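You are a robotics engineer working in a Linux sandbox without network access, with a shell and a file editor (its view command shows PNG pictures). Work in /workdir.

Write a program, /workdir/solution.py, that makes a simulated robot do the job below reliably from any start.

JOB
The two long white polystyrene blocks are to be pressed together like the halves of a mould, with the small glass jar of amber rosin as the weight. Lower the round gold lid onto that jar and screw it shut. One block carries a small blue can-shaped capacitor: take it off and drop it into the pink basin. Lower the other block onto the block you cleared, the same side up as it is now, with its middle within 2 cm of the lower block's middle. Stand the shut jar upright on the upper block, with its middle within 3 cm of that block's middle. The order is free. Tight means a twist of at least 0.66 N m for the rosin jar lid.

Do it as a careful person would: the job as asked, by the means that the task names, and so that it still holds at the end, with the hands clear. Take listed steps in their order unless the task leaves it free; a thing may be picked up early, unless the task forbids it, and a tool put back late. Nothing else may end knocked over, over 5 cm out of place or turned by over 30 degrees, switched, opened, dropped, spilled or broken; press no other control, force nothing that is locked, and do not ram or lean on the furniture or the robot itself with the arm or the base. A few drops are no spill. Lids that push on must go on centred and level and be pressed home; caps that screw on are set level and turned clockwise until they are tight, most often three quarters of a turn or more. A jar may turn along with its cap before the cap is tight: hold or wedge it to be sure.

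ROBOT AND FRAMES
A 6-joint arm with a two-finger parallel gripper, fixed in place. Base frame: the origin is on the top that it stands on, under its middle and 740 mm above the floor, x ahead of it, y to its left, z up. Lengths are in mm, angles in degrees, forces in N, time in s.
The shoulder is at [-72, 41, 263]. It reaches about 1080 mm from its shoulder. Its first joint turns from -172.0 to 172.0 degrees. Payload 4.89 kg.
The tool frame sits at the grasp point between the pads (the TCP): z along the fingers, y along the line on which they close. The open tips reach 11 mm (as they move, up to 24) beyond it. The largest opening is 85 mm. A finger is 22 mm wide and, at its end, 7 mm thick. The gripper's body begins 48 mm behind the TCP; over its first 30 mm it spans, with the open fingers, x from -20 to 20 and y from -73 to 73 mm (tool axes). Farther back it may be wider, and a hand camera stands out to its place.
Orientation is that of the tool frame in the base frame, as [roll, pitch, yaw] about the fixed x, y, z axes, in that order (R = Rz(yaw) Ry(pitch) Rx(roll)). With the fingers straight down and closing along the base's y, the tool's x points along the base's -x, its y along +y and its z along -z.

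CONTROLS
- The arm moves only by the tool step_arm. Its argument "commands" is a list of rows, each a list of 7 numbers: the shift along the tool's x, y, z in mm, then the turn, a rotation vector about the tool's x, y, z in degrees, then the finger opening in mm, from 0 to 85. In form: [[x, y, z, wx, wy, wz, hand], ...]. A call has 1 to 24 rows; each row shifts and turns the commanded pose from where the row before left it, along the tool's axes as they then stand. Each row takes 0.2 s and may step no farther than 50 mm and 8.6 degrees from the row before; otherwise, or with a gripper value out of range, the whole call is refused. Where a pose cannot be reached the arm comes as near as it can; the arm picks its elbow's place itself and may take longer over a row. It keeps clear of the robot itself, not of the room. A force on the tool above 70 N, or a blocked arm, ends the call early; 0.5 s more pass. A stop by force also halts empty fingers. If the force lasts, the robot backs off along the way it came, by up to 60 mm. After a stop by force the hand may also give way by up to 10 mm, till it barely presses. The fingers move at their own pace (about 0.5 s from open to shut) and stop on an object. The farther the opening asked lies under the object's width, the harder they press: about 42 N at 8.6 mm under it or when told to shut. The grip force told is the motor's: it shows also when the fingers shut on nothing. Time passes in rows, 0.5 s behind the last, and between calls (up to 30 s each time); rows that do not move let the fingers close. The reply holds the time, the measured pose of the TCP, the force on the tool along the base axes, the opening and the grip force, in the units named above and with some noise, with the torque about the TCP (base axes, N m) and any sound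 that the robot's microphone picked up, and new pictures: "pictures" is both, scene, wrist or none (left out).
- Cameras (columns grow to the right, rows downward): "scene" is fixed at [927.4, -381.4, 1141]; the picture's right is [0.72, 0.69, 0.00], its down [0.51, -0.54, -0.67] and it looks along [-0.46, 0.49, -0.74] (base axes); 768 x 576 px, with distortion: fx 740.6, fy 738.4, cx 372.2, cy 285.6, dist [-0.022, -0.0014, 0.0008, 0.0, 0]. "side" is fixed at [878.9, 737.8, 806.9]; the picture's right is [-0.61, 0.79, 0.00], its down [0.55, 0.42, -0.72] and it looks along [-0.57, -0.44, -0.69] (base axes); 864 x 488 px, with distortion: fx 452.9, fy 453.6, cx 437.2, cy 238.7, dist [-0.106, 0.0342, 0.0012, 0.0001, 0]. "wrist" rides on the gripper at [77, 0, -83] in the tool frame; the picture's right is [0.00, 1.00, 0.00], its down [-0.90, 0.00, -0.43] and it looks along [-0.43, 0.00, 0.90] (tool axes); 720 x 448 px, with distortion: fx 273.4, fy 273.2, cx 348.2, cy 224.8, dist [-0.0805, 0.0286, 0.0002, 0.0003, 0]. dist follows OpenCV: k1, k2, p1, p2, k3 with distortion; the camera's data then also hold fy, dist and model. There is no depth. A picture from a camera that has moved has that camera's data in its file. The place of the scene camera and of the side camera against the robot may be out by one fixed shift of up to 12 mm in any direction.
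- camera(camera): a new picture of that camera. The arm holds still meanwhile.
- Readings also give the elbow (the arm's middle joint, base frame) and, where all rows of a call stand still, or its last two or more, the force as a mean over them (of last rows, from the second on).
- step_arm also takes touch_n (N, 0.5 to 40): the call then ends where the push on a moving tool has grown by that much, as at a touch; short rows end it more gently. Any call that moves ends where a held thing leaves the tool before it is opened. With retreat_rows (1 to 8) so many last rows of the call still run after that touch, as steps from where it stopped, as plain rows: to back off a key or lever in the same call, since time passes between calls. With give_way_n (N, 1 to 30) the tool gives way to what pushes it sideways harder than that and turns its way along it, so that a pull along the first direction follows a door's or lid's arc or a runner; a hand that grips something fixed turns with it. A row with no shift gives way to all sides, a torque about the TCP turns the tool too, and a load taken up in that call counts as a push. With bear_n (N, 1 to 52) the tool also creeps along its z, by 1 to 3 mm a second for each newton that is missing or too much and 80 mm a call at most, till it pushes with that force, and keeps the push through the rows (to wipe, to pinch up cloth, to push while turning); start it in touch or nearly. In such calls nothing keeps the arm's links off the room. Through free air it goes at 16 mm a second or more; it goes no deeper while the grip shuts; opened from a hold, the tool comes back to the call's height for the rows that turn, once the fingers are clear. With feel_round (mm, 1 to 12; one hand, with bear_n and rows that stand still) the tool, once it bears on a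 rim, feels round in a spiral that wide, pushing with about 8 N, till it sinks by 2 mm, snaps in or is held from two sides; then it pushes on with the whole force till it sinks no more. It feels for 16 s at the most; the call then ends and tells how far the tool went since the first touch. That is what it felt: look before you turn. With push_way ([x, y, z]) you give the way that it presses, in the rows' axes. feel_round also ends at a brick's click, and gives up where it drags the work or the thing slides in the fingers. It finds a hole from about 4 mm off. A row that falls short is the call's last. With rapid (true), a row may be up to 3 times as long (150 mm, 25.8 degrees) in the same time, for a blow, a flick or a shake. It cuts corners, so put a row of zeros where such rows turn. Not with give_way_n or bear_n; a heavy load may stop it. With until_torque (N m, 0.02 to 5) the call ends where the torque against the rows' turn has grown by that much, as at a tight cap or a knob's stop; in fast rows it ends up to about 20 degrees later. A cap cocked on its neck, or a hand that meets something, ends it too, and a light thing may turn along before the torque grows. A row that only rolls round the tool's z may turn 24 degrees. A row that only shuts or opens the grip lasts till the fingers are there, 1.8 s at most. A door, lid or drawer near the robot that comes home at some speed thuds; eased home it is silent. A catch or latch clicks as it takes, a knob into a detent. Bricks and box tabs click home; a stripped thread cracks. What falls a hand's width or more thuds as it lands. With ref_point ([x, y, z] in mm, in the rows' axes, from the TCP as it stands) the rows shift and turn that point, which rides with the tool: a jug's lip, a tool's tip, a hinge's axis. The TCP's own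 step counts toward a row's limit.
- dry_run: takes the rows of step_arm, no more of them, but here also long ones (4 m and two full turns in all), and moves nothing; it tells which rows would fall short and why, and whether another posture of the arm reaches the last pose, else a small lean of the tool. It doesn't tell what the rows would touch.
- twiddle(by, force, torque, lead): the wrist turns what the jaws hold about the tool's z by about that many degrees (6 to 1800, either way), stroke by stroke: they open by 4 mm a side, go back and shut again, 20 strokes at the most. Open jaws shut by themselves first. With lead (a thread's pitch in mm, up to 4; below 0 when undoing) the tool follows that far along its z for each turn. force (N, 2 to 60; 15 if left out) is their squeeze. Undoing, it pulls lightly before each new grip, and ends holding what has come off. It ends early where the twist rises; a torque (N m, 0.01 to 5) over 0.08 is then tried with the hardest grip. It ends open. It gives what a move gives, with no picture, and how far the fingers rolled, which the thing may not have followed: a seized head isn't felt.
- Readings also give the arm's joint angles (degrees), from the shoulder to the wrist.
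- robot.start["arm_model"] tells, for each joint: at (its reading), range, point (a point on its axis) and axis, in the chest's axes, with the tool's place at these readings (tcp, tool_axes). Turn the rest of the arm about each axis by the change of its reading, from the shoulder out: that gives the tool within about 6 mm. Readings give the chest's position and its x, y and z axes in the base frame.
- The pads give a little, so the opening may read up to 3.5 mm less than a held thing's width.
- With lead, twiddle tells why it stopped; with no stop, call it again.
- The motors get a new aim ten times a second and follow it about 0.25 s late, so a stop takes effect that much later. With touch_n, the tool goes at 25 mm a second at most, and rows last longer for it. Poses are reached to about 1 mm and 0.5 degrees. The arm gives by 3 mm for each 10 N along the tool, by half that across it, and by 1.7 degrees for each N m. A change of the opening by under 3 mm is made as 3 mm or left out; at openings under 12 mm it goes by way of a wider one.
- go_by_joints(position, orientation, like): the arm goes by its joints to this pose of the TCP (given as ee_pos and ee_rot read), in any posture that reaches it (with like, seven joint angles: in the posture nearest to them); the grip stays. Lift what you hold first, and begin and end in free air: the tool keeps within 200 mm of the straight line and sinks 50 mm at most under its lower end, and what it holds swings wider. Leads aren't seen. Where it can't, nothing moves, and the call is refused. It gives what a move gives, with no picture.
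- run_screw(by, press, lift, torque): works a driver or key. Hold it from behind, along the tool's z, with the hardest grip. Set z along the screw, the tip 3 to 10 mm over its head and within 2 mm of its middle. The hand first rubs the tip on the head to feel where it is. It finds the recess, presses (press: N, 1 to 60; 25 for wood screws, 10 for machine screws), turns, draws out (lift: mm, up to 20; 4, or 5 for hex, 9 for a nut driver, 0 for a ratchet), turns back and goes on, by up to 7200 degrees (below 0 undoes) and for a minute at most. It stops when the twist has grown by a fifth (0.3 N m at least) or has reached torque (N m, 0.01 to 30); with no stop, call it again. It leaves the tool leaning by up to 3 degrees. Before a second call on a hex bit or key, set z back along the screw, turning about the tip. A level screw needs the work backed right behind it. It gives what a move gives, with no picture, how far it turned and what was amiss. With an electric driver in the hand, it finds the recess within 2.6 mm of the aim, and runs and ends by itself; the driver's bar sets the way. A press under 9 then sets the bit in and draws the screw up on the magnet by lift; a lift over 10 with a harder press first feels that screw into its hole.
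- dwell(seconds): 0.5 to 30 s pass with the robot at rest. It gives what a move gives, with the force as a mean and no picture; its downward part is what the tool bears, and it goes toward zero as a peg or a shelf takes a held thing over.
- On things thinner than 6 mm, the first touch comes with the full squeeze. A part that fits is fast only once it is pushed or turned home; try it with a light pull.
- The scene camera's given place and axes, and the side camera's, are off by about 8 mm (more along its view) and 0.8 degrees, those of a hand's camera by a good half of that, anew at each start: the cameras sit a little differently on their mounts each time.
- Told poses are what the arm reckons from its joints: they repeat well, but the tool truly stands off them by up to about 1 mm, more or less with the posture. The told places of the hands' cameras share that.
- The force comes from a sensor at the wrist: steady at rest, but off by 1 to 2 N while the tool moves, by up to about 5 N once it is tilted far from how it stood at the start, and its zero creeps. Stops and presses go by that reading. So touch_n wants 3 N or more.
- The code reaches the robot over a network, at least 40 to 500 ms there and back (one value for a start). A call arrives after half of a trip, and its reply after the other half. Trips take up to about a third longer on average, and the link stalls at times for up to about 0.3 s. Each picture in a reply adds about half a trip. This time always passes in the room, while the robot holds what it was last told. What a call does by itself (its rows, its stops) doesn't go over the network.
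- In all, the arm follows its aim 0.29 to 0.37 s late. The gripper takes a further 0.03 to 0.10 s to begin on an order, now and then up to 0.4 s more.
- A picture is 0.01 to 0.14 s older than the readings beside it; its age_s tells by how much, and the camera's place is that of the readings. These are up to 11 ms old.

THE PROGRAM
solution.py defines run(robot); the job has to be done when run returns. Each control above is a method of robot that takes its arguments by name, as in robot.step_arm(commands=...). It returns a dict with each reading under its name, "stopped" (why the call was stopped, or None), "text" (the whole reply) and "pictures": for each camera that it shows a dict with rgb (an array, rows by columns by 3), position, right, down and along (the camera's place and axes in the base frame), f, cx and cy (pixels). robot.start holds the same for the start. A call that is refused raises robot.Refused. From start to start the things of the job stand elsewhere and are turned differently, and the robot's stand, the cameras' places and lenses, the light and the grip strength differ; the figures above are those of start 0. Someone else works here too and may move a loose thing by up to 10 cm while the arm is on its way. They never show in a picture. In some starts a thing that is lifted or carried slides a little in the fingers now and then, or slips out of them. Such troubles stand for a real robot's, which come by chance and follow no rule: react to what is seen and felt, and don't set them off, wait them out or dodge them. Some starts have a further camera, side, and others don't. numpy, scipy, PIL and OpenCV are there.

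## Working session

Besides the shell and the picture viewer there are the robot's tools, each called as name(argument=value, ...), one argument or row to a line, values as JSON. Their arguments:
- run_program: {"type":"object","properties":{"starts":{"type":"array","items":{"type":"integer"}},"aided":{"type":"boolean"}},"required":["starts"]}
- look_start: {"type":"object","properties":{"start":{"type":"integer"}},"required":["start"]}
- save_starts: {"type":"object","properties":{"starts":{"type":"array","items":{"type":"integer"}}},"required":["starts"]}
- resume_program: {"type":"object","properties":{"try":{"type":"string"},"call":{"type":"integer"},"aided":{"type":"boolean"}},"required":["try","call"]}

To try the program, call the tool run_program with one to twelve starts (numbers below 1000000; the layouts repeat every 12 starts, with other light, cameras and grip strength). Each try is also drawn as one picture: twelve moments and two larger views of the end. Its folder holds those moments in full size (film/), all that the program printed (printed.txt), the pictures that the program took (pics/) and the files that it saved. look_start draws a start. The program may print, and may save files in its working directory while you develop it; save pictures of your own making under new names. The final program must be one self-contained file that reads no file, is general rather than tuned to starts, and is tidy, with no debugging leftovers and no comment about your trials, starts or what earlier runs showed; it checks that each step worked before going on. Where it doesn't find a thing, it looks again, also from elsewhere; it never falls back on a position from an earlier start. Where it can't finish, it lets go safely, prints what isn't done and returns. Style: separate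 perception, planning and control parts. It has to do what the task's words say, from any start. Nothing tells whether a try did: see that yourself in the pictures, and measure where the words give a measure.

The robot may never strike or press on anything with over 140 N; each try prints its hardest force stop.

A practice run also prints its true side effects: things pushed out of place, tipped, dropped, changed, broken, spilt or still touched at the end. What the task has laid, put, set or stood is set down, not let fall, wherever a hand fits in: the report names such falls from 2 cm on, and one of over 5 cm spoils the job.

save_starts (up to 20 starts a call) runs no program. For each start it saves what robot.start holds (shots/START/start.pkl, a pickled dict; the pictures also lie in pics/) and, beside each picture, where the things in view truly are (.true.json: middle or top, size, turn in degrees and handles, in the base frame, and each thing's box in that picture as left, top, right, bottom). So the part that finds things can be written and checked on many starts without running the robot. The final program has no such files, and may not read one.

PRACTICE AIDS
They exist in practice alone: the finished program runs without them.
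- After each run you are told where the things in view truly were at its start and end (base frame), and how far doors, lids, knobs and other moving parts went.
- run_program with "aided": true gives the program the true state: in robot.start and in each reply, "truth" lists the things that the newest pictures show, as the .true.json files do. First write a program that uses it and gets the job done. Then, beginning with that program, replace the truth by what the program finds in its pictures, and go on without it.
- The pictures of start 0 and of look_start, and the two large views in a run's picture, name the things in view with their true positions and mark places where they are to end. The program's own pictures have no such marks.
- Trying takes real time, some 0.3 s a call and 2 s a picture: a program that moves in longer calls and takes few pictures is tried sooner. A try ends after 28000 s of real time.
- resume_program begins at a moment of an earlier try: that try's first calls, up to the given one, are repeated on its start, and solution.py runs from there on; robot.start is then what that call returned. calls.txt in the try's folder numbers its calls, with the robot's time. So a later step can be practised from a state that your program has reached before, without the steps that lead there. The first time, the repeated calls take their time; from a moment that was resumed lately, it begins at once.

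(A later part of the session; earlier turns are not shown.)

```bash
cd /workdir && ls && wc -l src/* && cat build.sh && cat src/0_head.py
```

```text
build.sh
exp.sh
pics
runs
shots
solution.py
src
start0
tmp
  197 src/0_head.py
  418 src/1_perception.py
  233 src/2_planning.py
  156 src/3_control.py
  445 src/4_job.py
   63 src/dev_trace.py
 1512 total
#!/bin/sh
# build.sh [out]   final build;   DEV=1 build.sh   with the call trace
cd /workdir
if [ -n "$DEV" ]; then cat src/[0-9]*.py src/dev_trace.py > ${1:-solution.py}
else cat src/[0-9]*.py | grep -v '#DBG$' > ${1:-solution.py}; fi
exit 0
"""Clear one foam block, stack the other on it and weigh them down with the shut rosin jar.

Lengths are in mm, angles in degrees, forces in N and torques in N m, all in the base frame.
The parts, in order: geometry, perception, planning, control and the job itself.
"""
import itertools
import math
from dataclasses import dataclass, replace

import cv2
import numpy as np
from scipy.linalg import eigh
from scipy.optimize import least_squares
from scipy.spatial.transform import Rotation


class Setback(Exception):
    """A step did not go as planned; it may be tried again after a fresh look."""


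# ======================================================================================
# Geometry
# ======================================================================================

def wrap(angle, period=360.0):
    return (angle + period / 2) % period - period / 2


def direction(angle):
    return np.array([math.cos(math.radians(angle)), math.sin(math.radians(angle))])


def bearing(vector):
    return math.degrees(math.atan2(vector[1], vector[0]))


def turned(vector, angle):
    return vector[0] * direction(angle) + vector[1] * direction(angle + 90)


def distance(a, b):
    return np.linalg.norm(np.asarray(a) - b, axis=-1)


def at_height(xy, z):
    xy = np.asarray(xy, float)
    return np.concatenate([xy, np.full(xy.shape[:-1] + (1,), z)], axis=-1)


def grid(centre, span, cell):
    """Level square grid round centre; the first index runs along x, the second along y."""
    steps = np.arange(-round(span / cell), round(span / cell) + 1) * float(cell)
    return centre + np.stack(np.meshgrid(steps, steps, indexing="ij"), axis=-1)


def circle(radius, count=48):
    return radius * np.array([direction(a) for a in np.arange(count) * 360 / count])


def lattice(xs, ys, zs):
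    return np.stack(np.meshgrid(xs, ys, zs), axis=-1).reshape(-1, 3).astype(float)


@dataclass(frozen=True)
class Solid:
    """A box that is grown by radius across its z; with no length and width, it is a drum."""
    centre: np.ndarray
    axes: np.ndarray
    half: np.ndarray
    radius: float = 0.0

    def gap(self, points):
        beyond = np.maximum(np.abs((points - self.centre) @ self.axes) - self.half, 0)
        across = np.maximum(np.hypot(beyond[..., 0], beyond[..., 1]) - self.radius, 0)
        return np.hypot(across, beyond[..., 2])

    def hides(self, points, eye, margin=3.0):
        """Which of the points lie behind this solid's bounding box, seen from eye."""
        half = self.half + [self.radius, self.radius, 0] + margin
        start = (eye - self.centre) @ self.axes
        rays = (points - eye) @ self.axes + 1e-9
        crossings = np.sort([(-half - start) / rays, (half - start) / rays], axis=0)
        enters, leaves = crossings[0].max(axis=-1), crossings[1].min(axis=-1)
        return (enters < leaves) & (enters < 1) & (leaves > 0)

    def samples(self, apart=14.0):
        """Points spread through the solid, out to its edges."""
        spans = [np.linspace(-h, h, math.ceil(2 * h / apart) + 1) for h in self.half]
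        points = lattice(*spans)
        if self.radius:
            points = (points[:, None] + at_height(circle(self.radius, 12), 0)).reshape(-1, 3)
        return points @ self.axes.T + self.centre


@dataclass(frozen=True)
class Kind:
    """The size of a kind of thing: half its length and width, or its radius, and its height."""
    half_length: float
    half_width: float
    radius: float
    height: float

    @property
    def width(self):
        return 2 * (self.half_width + self.radius)


BLOCK = Kind(130.0, 30.0, 0.0, 90.0)
CAN = Kind(0.0, 0.0, 12.5, 36.0)
LYING_CAN = Kind(18.0, 12.5, 0.0, 25.0)
JAR = Kind(0.0, 0.0, 32.0, 41.0)
LID = Kind(0.0, 0.0, 28.5, 9.0)
SHUT_JAR = Kind(0.0, 0.0, 32.0, 43.5)
BASIN = Kind(0.0, 0.0, 144.0, 103.0)
BLOCK_BEVEL = 3.5
MOUTH_RADIUS, ROSIN_RADIUS, ROSIN_HEIGHT = 22.5, 24.0, 22.0


@dataclass(frozen=True)
class Thing:
    """A thing in its place: its middle, the height of its underside and its long direction."""
    kind: Kind
    xy: np.ndarray
    z: float = 0.0
    yaw: float = 0.0

    @property
    def top(self):
        return self.z + self.kind.height

    @property
    def axes(self):
        c, s = direction(self.yaw)
        return np.array([[c, -s, 0], [s, c, 0], [0, 0, 1]])

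    @property
    def solid(self):
        kind = self.kind
        half = np.array([kind.half_length, kind.half_width, kind.height / 2])
        return Solid(at_height(self.xy, self.z + half[2]), self.axes, half, kind.radius)

    def gap(self, xy):
        """Level distance of points from the thing's footprint."""
        return self.solid.gap(at_height(xy, self.top))

    def to_base(self, points):
        return points @ self.axes.T + at_height(self.xy, self.z)

    def to_local(self, points):
        return (points - at_height(self.xy, self.z)) @ self.axes

    def nudged(self, change):
        return replace(self, xy=self.xy + change[:2], yaw=self.yaw + change[2])


@dataclass(frozen=True)
class Pose:
    """The tool with its fingers down: its camera points to heading, its tips swing there by lean."""
    xy: np.ndarray
    z: float
    heading: float
    lean: float = 0.0

    @property
    def point(self):
        return at_height(self.xy, self.z)

    @property
    def axes(self):
        return Rotation.from_euler("ZXY", [self.heading, 180, self.lean], degrees=True).as_matrix()

    def raised(self, lift):
        return replace(self, z=self.z + lift)

    def camera_over(self):
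        """The pose that has the hand's camera where this one has its fingers."""
        return replace(self, xy=self.xy - CAMERA_AHEAD * direction(self.heading))


PAD_HALF_WIDTH, CAMERA_AHEAD = 11.0, 77.0


def tip_reach(opening):
    """How far the fingertips reach beyond the TCP; they swing on links as they open."""
    return math.sqrt(57.0 ** 2 - (opening / 2 - 6) ** 2) - 32.8


def hand_solids(pose, opening):
    """The pads, the fingers' knees, the knuckles, the body and, last, the camera."""
    tip, axes = tip_reach(opening), pose.axes
    parts = [((0, side * (opening / 2 + 4), tip - 19), (PAD_HALF_WIDTH, 4, 19)) for side in (-1, 1)]
    parts += [((0, side * (opening / 2 + 12), tip - 50), (14, 14, 12)) for side in (-1, 1)]
    parts += [((0, 0, -63), (20, 73, 15)), ((-7, 0, -130), (47, 40, 50)),
              ((73, 0, -98), (33, 24, 22))]
    return [Solid(pose.point + axes @ centre, axes, np.array(half, float)) for centre, half in parts]
```

```bash
cd /workdir && cat src/1_perception.py
```

```text
# ======================================================================================
# Perception
# ======================================================================================

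class View:
    """A picture with its camera, and the colour measures that tell the things apart."""

    def __init__(self, picture, mount=np.zeros(6), screens=()):
        self.picture = picture
        self.screens = list(screens)            # solids known to stand in the way
        self.remount(mount)
        smooth = cv2.GaussianBlur(np.asarray(picture["rgb"], np.float32), (0, 0), 0.8)
        red, green, blue = cv2.split(np.log(smooth + 4))
        self.blue = blue                        # high on white foam
        self.navy = blue - 2 * red              # high on the capacitor
        self.warmth = red - blue                # high on rosin and gold, low on glass
        self.pink = red - 2 * green + blue      # high on the basin, low on wood

    def remount(self, mount):
        """Correct the told camera pose by a shift and a turn in the camera's own axes."""
        told = np.column_stack([self.picture[axis] for axis in ("right", "down", "along")])
        self.origin = self.picture["position"] + told @ mount[:3]
        self.axes = told @ Rotation.from_rotvec(mount[3:], degrees=True).as_matrix()

    def flatten(self, points):
        """Points on the undistorted picture plane, and their depths."""
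        local = (points - self.origin) @ self.axes
        depth = np.maximum(local[..., 2:], 1.0)
        return local[..., :2] / depth, depth[..., 0]

    def project(self, points):
        flat, _ = self.flatten(points)
        x, y = flat[..., 0], flat[..., 1]
        k1, k2, p1, p2, k3 = self.picture.get("dist", (0.0,) * 5)
        r2 = np.minimum(x * x + y * y, 3.5)
        gain = 1 + r2 * (k1 + r2 * (k2 + r2 * k3))
        u = x * gain + 2 * p1 * x * y + p2 * (r2 + 2 * x * x)
        v = y * gain + 2 * p2 * x * y + p1 * (r2 + 2 * y * y)
        fx, fy = self.picture["f"], self.picture.get("fy", self.picture["f"])
        return np.stack([fx * u + self.picture["cx"], fy * v + self.picture["cy"]], axis=-1)

    def scale(self, points):
        """Pixels to the millimetre at these points."""
        return self.picture["f"] / self.flatten(points)[1]

    def level(self, channel, xy, z):
        """A colour measure on a level grid at height z."""
        return read(channel, self.project(at_height(xy, z)))


def read(channel, pixels):
    """Values at a 2-D array of pixels; NaN outside the picture."""
    pixels = np.clip(pixels, -9, 9999).astype(np.float32)
    return cv2.remap(channel, pixels, None, cv2.INTER_LINEAR, borderValue=math.nan)


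def shifted(image, offset):
    """The image as read at an offset (rows, columns) from each cell."""
    move = np.float32([[1, 0, -offset[1]], [0, 1, -offset[0]]])
    return cv2.warpAffine(image, move, image.shape[::-1], borderValue=math.nan)


def peaks(score, apart, count=4):
    """Indices of the highest positive values of a grid, at least apart cells from each other."""
    score = np.nan_to_num(score).astype(np.float32)
    for _ in range(count):
        row, column = np.unravel_index(np.argmax(score), score.shape)
        if score[row, column] <= 0:
            return
        yield row, column
        cv2.circle(score, (int(column), int(row)), int(apart), 0.0, -1)


# ---- rough places --------------------------------------------------------------------

def block_guesses(view, centre, span, z, cell=5.0):
    """Scored places where a pale, plain top has a block's dark edge all round it."""
    half = np.array([BLOCK.half_length, BLOCK.half_width])
    rough = np.abs(view.blue - cv2.GaussianBlur(view.blue, (0, 0), 2.0))
    foam = np.clip((0.75 - view.warmth) / 0.2, 0, 1) * np.clip((0.06 - rough) / 0.04, 0, 1)
    cells = grid(centre, span + half[0] + 15, cell)
    planes = [view.level(view.blue, cells, z), view.level(view.blue, cells, z + BLOCK.height),
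              view.level(foam, cells, z + BLOCK.height)]
    size, middle = cells.shape[:2], (len(cells) - 1) / 2
    steps = (np.arange(len(cells)) - middle) * cell
    length, width = (2 * int(h / cell) - 1 for h in half)
    best, best_yaw = np.zeros(size, np.float32), np.zeros(size)
    for yaw in range(0, 180, 4):
        turn = cv2.getRotationMatrix2D((middle, middle), -yaw, 1.0)
        foot, top, pale = (cv2.warpAffine(p, turn, size, borderValue=math.nan) for p in planes)
        eye = np.array([direction(yaw), direction(yaw + 90)]) @ (view.origin[:2] - centre)
        score = np.zeros(size, np.float32)
        for axis, strip, weight in ((0, (width, 1), 0.15), (1, (1, length), 0.35)):
            for sign in (-1, 1):
                inner, outer = (sign * np.eye(2)[axis] * (half[axis] + d) / cell for d in (-7, 7))
                falls = [np.nan_to_num(shifted(p, inner) - shifted(p, outer)) for p in (foot, top)]
                face_seen = np.expand_dims(sign * (eye[axis] - steps) > half[axis], 1 - axis)
                score += weight * cv2.blur(np.clip(np.where(face_seen, *falls) * 2, -0.5, 1), strip)
        score *= cv2.blur(np.nan_to_num(pale), (width - 2, length - 2))
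        score = cv2.warpAffine(score, turn, size, flags=cv2.INTER_LINEAR | cv2.WARP_INVERSE_MAP)
        best_yaw[score > best] = yaw
        best = np.maximum(best, score)
    best[distance(cells, centre) > span] = 0
    return [(float(best[i]), Thing(BLOCK, cells[i], z, best_yaw[i]))
            for i in peaks(best, 0.9 * BLOCK.width / cell)]


def guesses(view, kind, centre, span, z=0.0):
    """Scored rough places for a kind of thing that stands at height z within span of centre."""
    if kind is BLOCK:
        return block_guesses(view, centre, span, z)
    channel, height, inner, outer, contrast = {
        CAN: (view.navy, CAN.height - 8, 9, 21, 0.6),
        LYING_CAN: (view.navy, CAN.radius, 8, 27, 0.6),
        JAR: (view.warmth, 31.0, 9, 26, 0.9),
        LID: (view.warmth, LID.height, 22, 34, 0.3),
        SHUT_JAR: (view.warmth, SHUT_JAR.height, 22, 34, 0.3),
        BASIN: (view.pink, BASIN.height, 122, 165, 0.25),
    }[kind]
    cell = outer / 14
    cells = grid(centre, span + outer, cell)
    image = cv2.GaussianBlur(view.level(channel, cells, z + height), (5, 5), 1.0)
    score = np.zeros_like(image)
    for way in circle(1 / cell, 16):
        fall = np.nan_to_num(shifted(image, way * inner) - shifted(image, way * outer))
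        score += np.clip(fall / contrast, -1, 1) / 16
    score[distance(cells, centre) > span] = 0
    yaws = range(0, 180, 30) if kind.half_length else [0]
    return [(float(score[i]), Thing(kind, cells[i], z, yaw))
            for i in peaks(score, outer / cell) for yaw in yaws]


# ---- exact places --------------------------------------------------------------------

def silhouette(view, points, count):
    """Points along the outline of a convex body; each row ends with its normal in the picture."""
    flat, _ = view.flatten(points)
    order = cv2.convexHull(flat.astype(np.float32), returnPoints=False).ravel()
    order = np.append(order, order[0])
    run = np.concatenate([[0], np.cumsum(distance(flat[order[1:]], flat[order[:-1]]))])
    marks = (np.arange(count) + 0.5) / count * run[-1]
    side = np.searchsorted(run, marks) - 1
    edge = points[order[side + 1]] - points[order[side]]
    samples = points[order[side]] + edge * ((marks - run[side]) / np.diff(run)[side])[:, None]
    tangent = view.project(samples + 1e-3 * edge) - view.project(samples)
    normals = np.column_stack([tangent[:, 1], -tangent[:, 0]])
    return np.hstack([samples, normals / (distance(normals, 0)[:, None] + 1e-12)])


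def rosin_outline(view, jar):
    """The rosin shows clearly only through the mouth, as the overlap of two discs."""
    discs = (ROSIN_RADIUS, ROSIN_HEIGHT), (MOUTH_RADIUS, JAR.height)
    parts = []
    for (radius, z), (other_radius, other_z) in (discs, discs[::-1]):
        rim = silhouette(view, jar.to_base(at_height(circle(radius), z)), 64)
        rays = rim[:, :3] - view.origin
        crossing = view.origin + rays * ((jar.z + other_z - view.origin[2]) / rays[:, 2:])
        parts.append(rim[distance(crossing[:, :2], jar.xy) < other_radius])
    return np.vstack(parts) if sum(map(len, parts)) else rim


def expected_edges(view, thing):
    """A thing's outline, the measure that falls across it, the least fall and the bevel."""
    kind = thing.kind
    if kind is JAR:
        return rosin_outline(view, thing), view.warmth, 0.15, 0.0
    if kind is BLOCK:
        x, y = kind.half_length - BLOCK_BEVEL, kind.half_width - BLOCK_BEVEL
        body = lattice((-x, x), (-y, y), (BLOCK_BEVEL, kind.height - BLOCK_BEVEL))
        return silhouette(view, thing.to_base(body), 160), np.exp(view.blue / 2), 0.6, BLOCK_BEVEL
    if kind is BASIN:
        body, channel, least = at_height(circle(kind.radius), kind.height), view.pink, 0.04
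    elif kind in (LID, SHUT_JAR):
        body, channel, least = at_height(circle(LID.radius - 1), kind.height), view.warmth, 0.04
    else:
        body = np.vstack([at_height(circle(CAN.radius), z) for z in (0, CAN.height)])
        if kind is LYING_CAN:
            body = body[:, ::-1] + [-CAN.height / 2, 0, CAN.radius]
        channel, least = view.navy, 0.1
    return silhouette(view, thing.to_base(body), 64), channel, least, 0.0


class Edges:
    """The edges that a view shows within reach pixels of a thing's expected outline."""

    def __init__(self, view, thing, reach, screens):
        outline, channel, least, self.bevel = expected_edges(view, thing)
        points, self.normals = outline[:, :3], outline[:, 3:]
        start = view.project(points) + self.normals * (self.bevel * view.scale(points))[:, None]
        steps = np.arange(-reach - 1.5, reach + 1.6, 0.5)
        profile = read(channel, start[:, None] + steps[:, None] * self.normals[:, None])
        fall = profile[:, :-4] - profile[:, 4:]
        if thing.kind is BLOCK and thing.z > 0:     # up there it may be dimmer than the bench
            fall = 2 * np.abs(fall)
        self.in_sight = np.isfinite(fall[:, fall.shape[1] // 2])
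        for screen in view.screens + list(screens):
            self.in_sight &= ~screen.hides(points, view.origin)
        best = 1 + np.argmax(np.nan_to_num(fall[:, 1:-1]), axis=1)
        before, peak, after = (fall[np.arange(len(fall)), best + k] for k in (-1, 0, 1))
        self.found = self.in_sight & (peak > least) & (peak >= before) & (peak >= after)
        offset = steps[best + 2] + (after - before) / np.maximum(2 * peak - before - after, 1e-6) / 4
        self.pixels = (start + offset[:, None] * self.normals)[self.found]
        self.view, self.local = view, thing.to_local(points)[self.found]

    def misfit(self, thing):
        """How many pixels the outline lies outside each edge, with the thing so placed."""
        points = thing.to_base(self.local)
        gap = np.sum((self.view.project(points) - self.pixels) * self.normals[self.found], axis=1)
        return gap + self.bevel * self.view.scale(points)

    def weakest_share(self, part, whole):
        """The share that one set of outline points has of another, in the direction worst off."""
        part, whole = (self.normals[chosen].T @ self.normals[chosen] for chosen in (part, whole))
        return eigh(part, whole + 0.1 * np.eye(2), eigvals_only=True)[0]


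@dataclass(frozen=True)
class Sighting:
    thing: Thing
    in_sight: float         # share of the outline that the view could show
    support: float = 0.0    # share of that which has an edge right on it

    @property
    def sure(self):
        return self.in_sight > 0.22 and self.support > (0.65 if self.in_sight > 0.35 else 0.85)


def fit(view, thing, slack, screens=()):
    """Pull a thing whose place is right to within slack mm onto the edges in a view.

    Blur makes things look a little larger or smaller, so a common offset of all edges is
    fitted too; a large one means that this is something else.
    """
    scale = float(view.scale(at_height(thing.xy, thing.top)))
    if scale > 5 or distance(thing.xy, view.origin[:2]) > 1.4 * (view.origin[2] - thing.top):
        return Sighting(thing, 0.0)
    wide = max(3.0, slack * scale)
    weights = [0.05, 0.05, 0.05 if thing.kind.half_length else 10.0, 1.0]
    leeway = 1.0 + scale * (3.0 if thing.kind is BASIN else 0.4)
    for reach in (wide, max(3.0, wide / 2), leeway + 1.5, leeway + 1.0):
        edges = Edges(view, thing, reach, screens)
        in_sight = edges.weakest_share(edges.in_sight, slice(None))
        if edges.found.sum() < 14:
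            return Sighting(thing, in_sight)
        solved = least_squares(
            lambda p: np.append(edges.misfit(thing.nudged(p)) + p[3], p * weights),
            np.zeros(4), bounds=(-slack, slack), loss="cauchy", f_scale=reach / 4, max_nfev=20)
        thing = thing.nudged(solved.x)
    close = edges.found.copy()
    close[edges.found] = (np.abs(solved.fun[:-4]) < leeway) & (abs(solved.x[3]) < leeway)
    support = min(close.sum() / edges.in_sight.sum(), 2 * edges.weakest_share(close, edges.in_sight))
    return Sighting(thing, in_sight, support)


def calibrate(views, things):
    """The hand camera's true seat on its mount, from views of the same things from all sides.

    Returns the correction and the share of the edges that agree with it; that share is low
    if something was moved between the views.
    """
    traced = []
    for index, thing in enumerate(things):
        others = [other.solid for other in things if other is not thing]
        for view in views:
            seen = fit(view, thing, 14, others)
            if seen.sure and seen.in_sight > 0.7:
                traced.append((index, Edges(view, seen.thing, 2.5, others)))
    if len({id(edges.view) for _, edges in traced}) < len(views):
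        return np.zeros(6), 0.0

    def misfit(p):
        for view in views:
            view.remount(p[:6])
        own = p[6:].reshape(-1, 4)
        gaps = [edges.misfit(things[i].nudged(own[i])) + own[i, 3] for i, edges in traced]
        return np.concatenate(gaps + [p[:6] / [10, 10, 10, 1, 1, 1], p[6:] / 100])

    start = least_squares(misfit, np.zeros(6 + 4 * len(things)), method="lm").x
    solved = least_squares(misfit, start, loss="cauchy", f_scale=0.5)
    return solved.x[:6], float(np.mean(np.abs(misfit(solved.x)) < 1))


# ---- what is known of the bench ------------------------------------------------------

class BareMap:
    """Where the bench top has been seen as bare wood, so that nothing stands there."""
    CELL = 4.0

    def __init__(self, centre):
        self.cells = grid(centre, 600, self.CELL)
        self.bare = np.zeros(self.cells.shape[:2], bool)

    def add(self, view, things):
        """The wood's colour is taken from right round the things, as this view shows it."""
        gaps = np.min([thing.gap(self.cells) for thing in things], axis=0)
        steep = distance(self.cells, view.origin[:2]) < 1.1 * view.origin[2]
        colours = [cv2.GaussianBlur(view.level(channel, self.cells, 0.0), (5, 5), 1.0)
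                   for channel in (view.warmth, view.pink, view.blue + view.warmth)]
        sample = steep & (gaps > 10) & (gaps < 80) & (colours[0] > 0.6)
        if sample.sum() > 400:
            warmer, pinker, brighter = (colour - np.median(colour[sample]) for colour in colours)
            self.bare |= (steep & (warmer > -0.2) & (warmer < 0.35) & (np.abs(pinker) < 0.1)
                          & (brighter > -0.3 - 4 * np.clip(warmer, 0, 0.12)))

    def room(self, things):
        """How far each cell is from anything but bare wood, the given things and their shadows."""
        gaps = np.min([thing.gap(self.cells) for thing in things], axis=0)
        free = (self.bare | (gaps < 6)).astype(np.uint8)
        free = cv2.morphologyEx(free, cv2.MORPH_CLOSE, np.ones((3, 3), np.uint8))
        _, patches = cv2.connectedComponents(1 - free)
        free[~np.isin(patches, patches[gaps > 40])] = 1
        return self.CELL * cv2.distanceTransform(free, cv2.DIST_L2, 5)

    def lookup(self, values, xy):
        index = np.round((xy - self.cells[0, 0]) / self.CELL).astype(int).clip(0, len(values) - 1)
        return values[index[..., 0], index[..., 1]]


class Scene:
    """The things of the job as last seen, by name."""

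    def __init__(self):
        self.things = {}
        self.mount = np.zeros(6)
        self.bare = None

    def others(self, *names):
        return [thing for name, thing in self.things.items() if name not in names]

    def blocks(self, *but):
        return [thing for thing in self.others(*but) if thing.kind is BLOCK]

    def screens(self, name, kind):
        """The other things as they may stand in the way; the basin is open at the top.

        A block on a block shows no edge at their joint, so that counts as hidden.
        """
        return [replace(thing, z=thing.z + 3 * (thing.kind is kind is BLOCK)).solid
                for thing in self.others(name, "basin")]

    def can_stand(self, name, thing):
        """Whether a thing could be there: on the bench or on a block, and in no other thing."""
        carried = any(abs(block.top - thing.z) < 1 and block.gap(thing.xy) < 5
                      for block in self.blocks(name))
        return (thing.z == 0 or carried and thing.kind is not BASIN) and not any(
            other.z < thing.top and thing.z < other.top
            and other.gap(thing.xy) < 0.6 * thing.kind.width / 2
            for other in self.others(name, "basin"))

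    def seek(self, views, name, kinds, centre, span):
        """Note the place on which the views agree best, for a thing of any of these kinds."""
        levels = {0.0} | {block.top for block in self.blocks(name)}
        found = []
        for view, kind, z in itertools.product(views, kinds, levels):
            least, slack = (0.35, 16) if kind in (BLOCK, BASIN) else (0.55, 10)
            for score, rough in guesses(view, kind, centre, span, z):
                if score > least and self.can_stand(name, rough):
                    seen = fit(view, rough, slack, self.screens(name, kind))
                    if seen.sure and self.can_stand(name, seen.thing):
                        found.append((score + 2 * seen.support, view, seen.thing))

        def agreement(entry):
            return sum(max((merit for merit, source, thing in found
                            if source is view and distance(thing.xy, entry[2].xy) < 12), default=0)
                       for view in views) + entry[0]

        if found:
            self.things[name] = max(found, key=agreement)[2]
        return bool(found)

    def follow(self, view):
        """Check each known thing against a view, and find it again if it has been moved.

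        Returns the names of the things that were seen.
        """
        seen, missed = set(), []
        for name, thing in self.things.items():
            sighting = fit(view, thing, 8, self.screens(name, thing.kind))
            if sighting.sure:
                self.things[name] = sighting.thing
                seen.add(name)
            elif sighting.in_sight > 0.6:
                missed.append(name)
        for name in missed:
            thing = self.things[name]
            if self.seek([view], name, [thing.kind], thing.xy, 130):
                seen.add(name)
        if self.bare is not None:
            self.bare.add(view, self.others("basin"))
        return seen


def leads(pictures, kind):
    """Rough places of a kind of thing in uncalibrated pictures, the likeliest first."""
    scored = [guess for picture in pictures
              for guess in guesses(View(picture), kind, np.zeros(2), 1100)]
    ranked = sorted(scored, key=lambda guess: -guess[0] - 0.3 * sum(
        score for score, other in scored if distance(other.xy, guess[1].xy) < 50))
    chosen = []
    for _, thing in ranked:
        if all(distance(thing.xy, other.xy) > 150 for other in chosen):
            chosen.append(thing)
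    return chosen


def basin_contents(view, basin):
    """The area that things cover in the basin, and the middling spot farthest from them."""
    cell = 2.0
    cells = grid(basin.xy, 90, cell)
    offset = distance(cells, basin.xy)
    pink = np.nan_to_num(view.level(view.pink, cells, 10.0))
    clear = pink > np.median(pink) - 0.17
    room = cell * cv2.distanceTransform(clear.astype(np.uint8), cv2.DIST_L2, 5)
    merit = np.where(offset < 36, np.minimum(room, 35) - 0.2 * offset, -np.inf)
    spot = cells[np.unravel_index(np.argmax(merit), merit.shape)]
    return cell ** 2 * np.sum(~clear & (offset < 90)), spot
```

```bash
cd /workdir && cat src/2_planning.py src/3_control.py
```

```text
# ======================================================================================
# Planning
# ======================================================================================

class Reach:
    """What the arm can reach, and the ways between poses that keep it in one posture."""
    SIDE_STEP, ARM, WRIST, TOOL = 133.5, 817.0, 100.0, 242.0
    ROLL_LIMIT, NEAREST = 165.0, 260.0

    def __init__(self, start):
        joints = np.array(start["arm_model"]["point"]) + start["chest position"]
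        self.foot, self.shoulder_height = joints[0, :2], joints[1, 2]

    def solve(self, pose):
        """The angles of the first and the last joint, and how much farther the arm could stretch."""
        x, y, z = pose.axes.T
        wrist = pose.point - self.TOOL * z - at_height(self.foot, self.shoulder_height)
        aside = math.asin(self.SIDE_STEP / max(distance(wrist[:2], 0), self.SIDE_STEP))
        swing = bearing(wrist) - math.degrees(aside)
        link = np.cross(z, at_height(direction(swing + 90), 0))
        link /= distance(link, 0)
        forearm_end = wrist - self.WRIST * link
        stretch = math.hypot(forearm_end[:2] @ direction(swing), forearm_end[2])
        return swing, bearing([-link @ x, link @ y]), self.ARM - stretch

    def roll(self, pose):
        return self.solve(pose)[1]

    def allows(self, pose, spare=28.0):
        _, roll, left = self.solve(pose)
        return (left >= spare and abs(roll) <= self.ROLL_LIMIT
                and distance(pose.xy, self.foot) > self.NEAREST)

    def rolled_to(self, pose, roll):
        """The same upright pose, with the last joint at this angle."""
        return replace(pose, heading=self.solve(pose)[0] + 180 - roll)

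    def drawn_in(self, pose, spare=20.0):
        """The pose, brought towards the arm's foot as far as needed to be reached."""
        inward = direction(bearing(self.foot - pose.xy))
        for _ in range(6):
            pose = replace(pose, xy=pose.xy + inward * max(0.0, spare - self.solve(pose)[2]))
        return pose

    def route(self, start, goal, step):
        """Poses from start to goal, in an arc round the foot, without winding the wrist up."""
        (swing_a, roll_a, spare_a), (swing_b, roll_b, spare_b) = self.solve(start), self.solve(goal)
        turn = swing_b - swing_a - (roll_b - roll_a)
        turn += wrap(goal.heading - start.heading - turn)
        ends = np.array([[distance(pose.xy, self.foot), bearing(pose.xy - self.foot), pose.z,
                          heading, pose.lean]
                         for pose, heading in ((start, start.heading), (goal, start.heading + turn))])
        span = ends[1] - ends[0]
        length = math.hypot(span[0], math.radians(span[1]) * ends[:, 0].max(), span[2])
        count = max(1, math.ceil(length / step), math.ceil(math.hypot(span[3], span[4]) / 8))
        return [self.drawn_in(Pose(self.foot + radius * direction(angle), *rest),
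                              min(spare_a, spare_b, 20.0))
                for radius, angle, *rest in np.linspace(*ends, count + 1)[1:]]


@dataclass(frozen=True)
class Grip:
    """How a kind of thing is taken."""
    tips: float         # height of the shut fingertips over its underside
    openings: tuple     # openings to come down with, the preferred one first
    hover: float        # how far over the grasp the last look is taken


GRIPS = {
    CAN: Grip(8.0, (55.0, 42.0), 70.0),
    LYING_CAN: Grip(3.0, (50.0, 38.0), 100.0),
    JAR: Grip(6.0, (84.0, 76.0), 100.0),
    SHUT_JAR: Grip(6.0, (84.0, 76.0), 120.0),
    LID: Grip(0.3, (68.0, 64.0), 95.0),
    BLOCK: Grip(56.0, (82.0, 74.0, 68.0), 175.0),
}


@dataclass(frozen=True)
class Hold:
    """A thing in the hand: where it stood, and the hand's pose, when it was gripped."""
    name: str
    thing: Thing
    pose: Pose
    opening: float      # the opening that lets it go

    def offset(self, heading):
        return turned(self.thing.xy - self.pose.xy, heading - self.pose.heading)

    def thing_at(self, pose):
        return Thing(self.thing.kind, pose.xy + self.offset(pose.heading),
                     self.thing.z + pose.z - self.pose.z,
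                     self.thing.yaw + pose.heading - self.pose.heading)

    def pose_for(self, xy, z, heading):
        """The hand's pose that puts the thing's underside at xy and z."""
        return Pose(xy - self.offset(heading), self.pose.z + z - self.thing.z, heading, self.pose.lean)


def hand_points(pose, opening):
    return np.vstack([solid.samples() for solid in hand_solids(pose, opening)])


class Planner:
    """Chooses grasps, spots and travel heights that keep clear of all that the scene holds."""
    CLUTTER_HEIGHT = 70.0       # allowed for over parts of the bench that are not bare
    TRAVEL_MARGIN = 18.0

    def __init__(self, scene, reach):
        self.scene, self.reach = scene, reach

    def room(self):
        return self.scene.bare.room(self.scene.others("basin"))

    def merit(self, pose, opening, name, room):
        """How well the hand fits in at a pose; None if it would touch something."""
        if not self.reach.allows(pose):
            return None
        points = hand_points(pose, opening)
        gap = min((thing.solid.gap(points).min() for thing in self.scene.others(name)
                   if thing.top > points[:, 2].min() + 1), default=99.0)
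        if gap < 4:
            return None
        low = points[points[:, 2] < self.CLUTTER_HEIGHT, :2]
        bare = np.minimum(self.scene.bare.lookup(room, low), 12).mean() if len(low) else 12
        return min(gap, 25) + bare

    def grasps(self, thing, lean):
        """Every way to take a thing at this lean, as (pose, opening, cost)."""
        grip = GRIPS[thing.kind]
        z = (thing.z + grip.tips + tip_reach(thing.kind.width) * math.cos(math.radians(lean))
             + PAD_HALF_WIDTH * abs(math.sin(math.radians(lean))))
        headings = (thing.yaw, thing.yaw + 180) if thing.kind.half_length else range(0, 360, 15)
        shifts = (0, -35, 35, -70, 70) if thing.kind is BLOCK else (0,)
        for heading, shift, (rank, opening) in itertools.product(
                headings, shifts, enumerate(grip.openings)):
            pose = Pose(thing.xy + shift * direction(thing.yaw), z, heading, lean)
            yield pose, opening, 5 * rank + 0.3 * abs(shift) + 0.02 * abs(self.reach.roll(pose))

    def grasp(self, name, failed=()):
        """The best pose and opening for taking a thing, leaning only as far as the reach needs."""
        thing, room = self.scene.things[name], self.room()
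        for size in (0, 10, 15, 20, 25, 30):
            options = []
            for lean in {size, -size}:
                for pose, opening, cost in self.grasps(thing, lean):
                    merit = self.merit(pose, opening, name, room)
                    if merit is not None:
                        cost += 30 * sum(distance(pose.xy, other.xy) < 15
                                         and abs(wrap(pose.heading - other.heading, 180)) < 35
                                         for other in failed)
                        options.append((merit - cost, pose, opening))
            if options:
                return max(options, key=lambda option: option[0])[1:]
        raise Setback(f"there is no room to grip the {name}")

    def release(self, hold, xy, z, headings=range(0, 360, 15)):
        """The best pose for letting a held thing go with its underside at xy and z."""
        room, options = self.room(), []
        for heading in headings:
            pose = hold.pose_for(xy, z, heading)
            merit = self.merit(pose, hold.opening, hold.name, room)
            if merit is not None:
                turn = abs(self.reach.roll(pose) - self.reach.roll(hold.pose))
                options.append((merit - 0.02 * turn, pose))
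        if not options:
            raise Setback(f"there is no room to set the {hold.name} down")
        return max(options, key=lambda option: option[0])[1]

    def slack(self, name, kind, xy, turning):
        """By how much spots on the bench exceed what a thing needs to be worked on there.

        It needs bare wood under it, an upright hand over it and room for the fingers; for
        turning, also room for the hand to go all the way round.
        """
        hand = hand_points(Pose(np.zeros(2), SHUT_JAR.height, 0.0), 72.0)
        radius = distance(xy, self.reach.foot)
        own = [self.scene.things[name]] if name in self.scene.things else []
        room = self.scene.bare.room(self.scene.others("basin", name) + own)
        slacks = [self.scene.bare.lookup(room, xy) - kind.radius - (16 if turning else 6),
                  self.reach.ARM + 65 - radius, radius - self.reach.NEAREST - 100]
        for other in self.scene.others(name):
            level_with = hand[hand[:, 2] < other.top + 10, :2] if turning else hand[:0, :2]
            needed = distance(level_with, 0).max(initial=kind.radius + 14) + 6
            slacks.append(other.gap(xy) - needed)
        return np.min(slacks, axis=0)

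    def free_spot(self, name, kind, near, turning):
        """A spot close to near where a thing can be worked on."""
        cells = self.scene.bare.cells
        slack = self.slack(name, kind, cells, turning)
        merit = np.where(slack > 2, np.minimum(slack, 20) - 0.1 * distance(cells, near), -np.inf)
        if not np.isfinite(merit.max()):
            raise Setback(f"there is no free spot for the {name}")
        return cells[np.unravel_index(np.argmax(merit), merit.shape)]

    def travel_height(self, start, goal, opening, hold):
        """The lowest height of the TCP at which the hand and its load clear all on their way."""
        room = None if self.scene.bare is None else self.room()
        height = 0.0
        for pose in [start] + self.reach.route(start, goal, 20):
            pose = replace(pose, z=0.0)
            points = hand_points(pose, opening)
            if hold:
                points = np.vstack([points, hold.thing_at(pose).solid.samples()])
            under = np.full(len(points), self.CLUTTER_HEIGHT)
            if room is not None:
                under[self.scene.bare.lookup(room, points[:, :2]) > 4] = 0.0
            for thing in self.scene.things.values():
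                near = thing.gap(points[:, :2]) < self.TRAVEL_MARGIN
                under[near] = np.maximum(under[near], thing.top)
            height = max(height, np.max(under - points[:, 2]) + self.TRAVEL_MARGIN)
        return height

    def viewpoint(self, xy, z, heading=None):
        """An upright pose over xy, or as near as the arm gets; by default it looks outwards."""
        pose = self.reach.drawn_in(Pose(np.asarray(xy, float), z, 0.0), 35)
        roll = 0.0 if heading is None else self.reach.roll(replace(pose, heading=heading))
        return self.reach.rolled_to(pose, np.clip(roll, -155, 155))

    def near_side(self, block):
        """The direction across a block towards the arm's side of it."""
        inward = bearing(self.reach.foot - block.xy)
        return inward + wrap(block.yaw + 90 - inward, 180)

    def calibration_poses(self, block):
        """Views of a block from two heights and three sides; the last looks past it, outwards."""
        across = self.near_side(block)
        return [self.viewpoint(block.xy - out * direction(across), z, across + turn)
                for turn, z, out in ((90, 340, 0), (90, 235, 0), (0, 340, 0), (-90, 235, 0),
                                     (-90, 300, 90), (0, 240, 70))]


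# ======================================================================================
# Control
# ======================================================================================

class Arm:
    """Moves the tool by rows and tells what it feels."""
    SQUEEZE = 9.0       # opening asked under a thing's width for the full grip

    def __init__(self, robot, reach):
        self.robot, self.reach = robot, reach
        self.state = robot.start
        self.order = min(85.0, robot.start["opening"])

    @property
    def axes(self):
        return Rotation.from_euler("xyz", self.state["ee_rot"], degrees=True).as_matrix()

    @property
    def pose(self):
        _, y, z = self.axes.T
        heading = bearing(y) + 90
        lean = math.degrees(math.asin(z[:2] @ direction(heading)))
        return Pose(np.array(self.state["ee_pos"][:2]), self.state["ee_pos"][2], heading, lean)

    @property
    def opening(self):
        return float(np.clip(self.state["opening"], 0, 85))

    @property
    def holding(self):
        return self.state["grasp_force"] > 8 and self.opening > self.order + 1

    def picture(self, camera):
        return self.robot.camera(camera=camera)["pictures"][camera]

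    def send(self, rows, **options):
        """Run rows until one is stopped; returns why, or None."""
        for first in range(0, len(rows), 24):
            commands = [[float(value) for value in row] for row in rows[first:first + 24]]
            try:
                self.state = self.robot.step_arm(commands=commands, **options)
            except self.robot.Refused as refusal:
                raise Setback(f"a move was refused: {refusal}") from refusal
            if self.state["stopped"]:
                return self.state["stopped"]
        return None

    def rows_through(self, poses):
        point, axes, rows = self.pose.point, self.axes, []
        for pose in poses:
            turn = Rotation.from_matrix(axes.T @ pose.axes).as_rotvec(degrees=True)
            parts = max(1, math.ceil(distance(pose.point, point) / 49), math.ceil(distance(turn, 0) / 8.5))
            for _ in range(parts):
                rows.append([*(axes.T @ (pose.point - point)) / parts, *turn / parts, self.order])
                axes = axes @ Rotation.from_rotvec(turn / parts, degrees=True).as_matrix()
            point = pose.point
        return rows

    def move(self, *waypoints, step=40.0):
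        """Go through free air."""
        poses = [self.pose]
        for waypoint in waypoints:
            poses += self.reach.route(poses[-1], waypoint, step)
        stopped = self.send(self.rows_through(poses[1:]))
        if stopped:
            raise Setback(f"a move was cut short ({stopped})")

    def settle(self, goal, within=0.5):
        """Take up what a move has left over."""
        for _ in range(3):
            if distance(self.pose.point, goal.point) < within:
                return
            self.move(goal, step=5.0)
        if distance(self.pose.point, goal.point) > 4:
            raise Setback("the arm did not reach its pose")

    def feel_down(self, goal, force=4.0):
        """Go down to goal, slowly at the end; returns whether something was touched first."""
        start = self.pose
        slow = goal.raised(min(9.0, start.z - goal.z))
        poses = self.reach.route(start, slow, 5.0) + self.reach.route(slow, goal, 1.5)
        return bool(self.send(self.rows_through(poses), touch_n=force))

    def rise(self, lift, step=20.0):
        self.move(self.pose.raised(lift), step=step)

    def rest(self, rows=3, **options):
        return self.send([[0, 0, 0, 0, 0, 0, self.order]] * rows, **options)

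    def weigh(self):
        """The load on the tool, from the sensor's own zero."""
        self.rest(5)
        return -self.state["contact_force"][2]

    def set_opening(self, opening):
        if abs(opening - self.order) > 0.1 or abs(opening - self.opening) > 3:
            self.order = opening
            self.rest(3)

    def grip(self, kind):
        self.set_opening(kind.width - self.SQUEEZE)
        return self.holding and -4 < self.opening - kind.width < 3

    def feel_round(self):
        """Circle with a light press until the held lid drops over the neck on whose rim it lies."""
        self.rest(3, bear_n=8, feel_round=4)
        dbg("feel", self.state["stopped"])  #DBG
        self.unload()

    def run_down(self):
        """Turn the gripped lid clockwise under a light press until it comes up against its seat."""
        self.rest(3, bear_n=8)
        self.send([[0, 0, 0, 0, 0, 3, self.order]] * 3 + [[0, 0, 0, 0, 0, 10, self.order]] * 18,
                  bear_n=17, until_torque=0.13)
        self.unload()

    def unload(self):
        """Back off until the tool no longer presses."""
        for _ in range(4):
            press = self.state["contact_force"][2]
            if press < 6:
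                return
            self.send([[0, 0, -press / 5, 0, 0, 0, self.order]] * 2)

    def pressing_rows(self, steps):
        """Rows for steps of (depth, turn, opening) that lean against the arm's bending outwards."""
        swing, axes, rows = self.reach.solve(self.pose)[0], self.axes, []
        for depth, turn, opening in steps:
            outward, across = (axes.T @ at_height(direction(swing + a), 0) for a in (0, 90))
            spin = 0.04 * depth * across + [0, 0, turn]
            rows.append([*depth * ([0, 0, 1] - 0.1 * outward), *spin, opening])
            axes = axes @ Rotation.from_rotvec(spin, degrees=True).as_matrix()
        return rows

    def press_and_twist(self, depth, torque):
        """With the fingertips on a lid, press it by aiming depth mm lower, turn it and lift off.

        The press holds the jar still on the bench; the fingers close as it grows, or it would
        fold them up. Returns whether the lid took the torque, and the press that was reached:
        infinite if it was more than the arm allows, None if the stroke tells nothing of it.
        """
        steps = [(0, 1, self.order)] + [(0.3 * depth, 0, self.order - shut) for shut in (4, 8, 12)]
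        self.order -= 12
        steps += [(depth / 30, turn, self.order) for turn in (15, 24, 24)]
        stopped = self.send(self.pressing_rows(steps), until_torque=torque, rapid=True) or ""
        folded = self.opening > LID.width - 10
        press = math.inf if "limit" in stopped else self.state["contact_force"][2]
        dbg("twist", round(depth, 1), torque, press, self.state["torque"][2], self.opening, stopped[11:40])  #DBG
        if folded:
            self.order = 85.0
        back = 0 if stopped else depth / 2
        self.send(self.pressing_rows([(-back, 0, self.order)] * 2) + [[0, 0, -15, 0, 0, 0, self.order]])
        self.unload()
        return "torque grew" in stopped and not folded, None if folded or press < 30 else press
```

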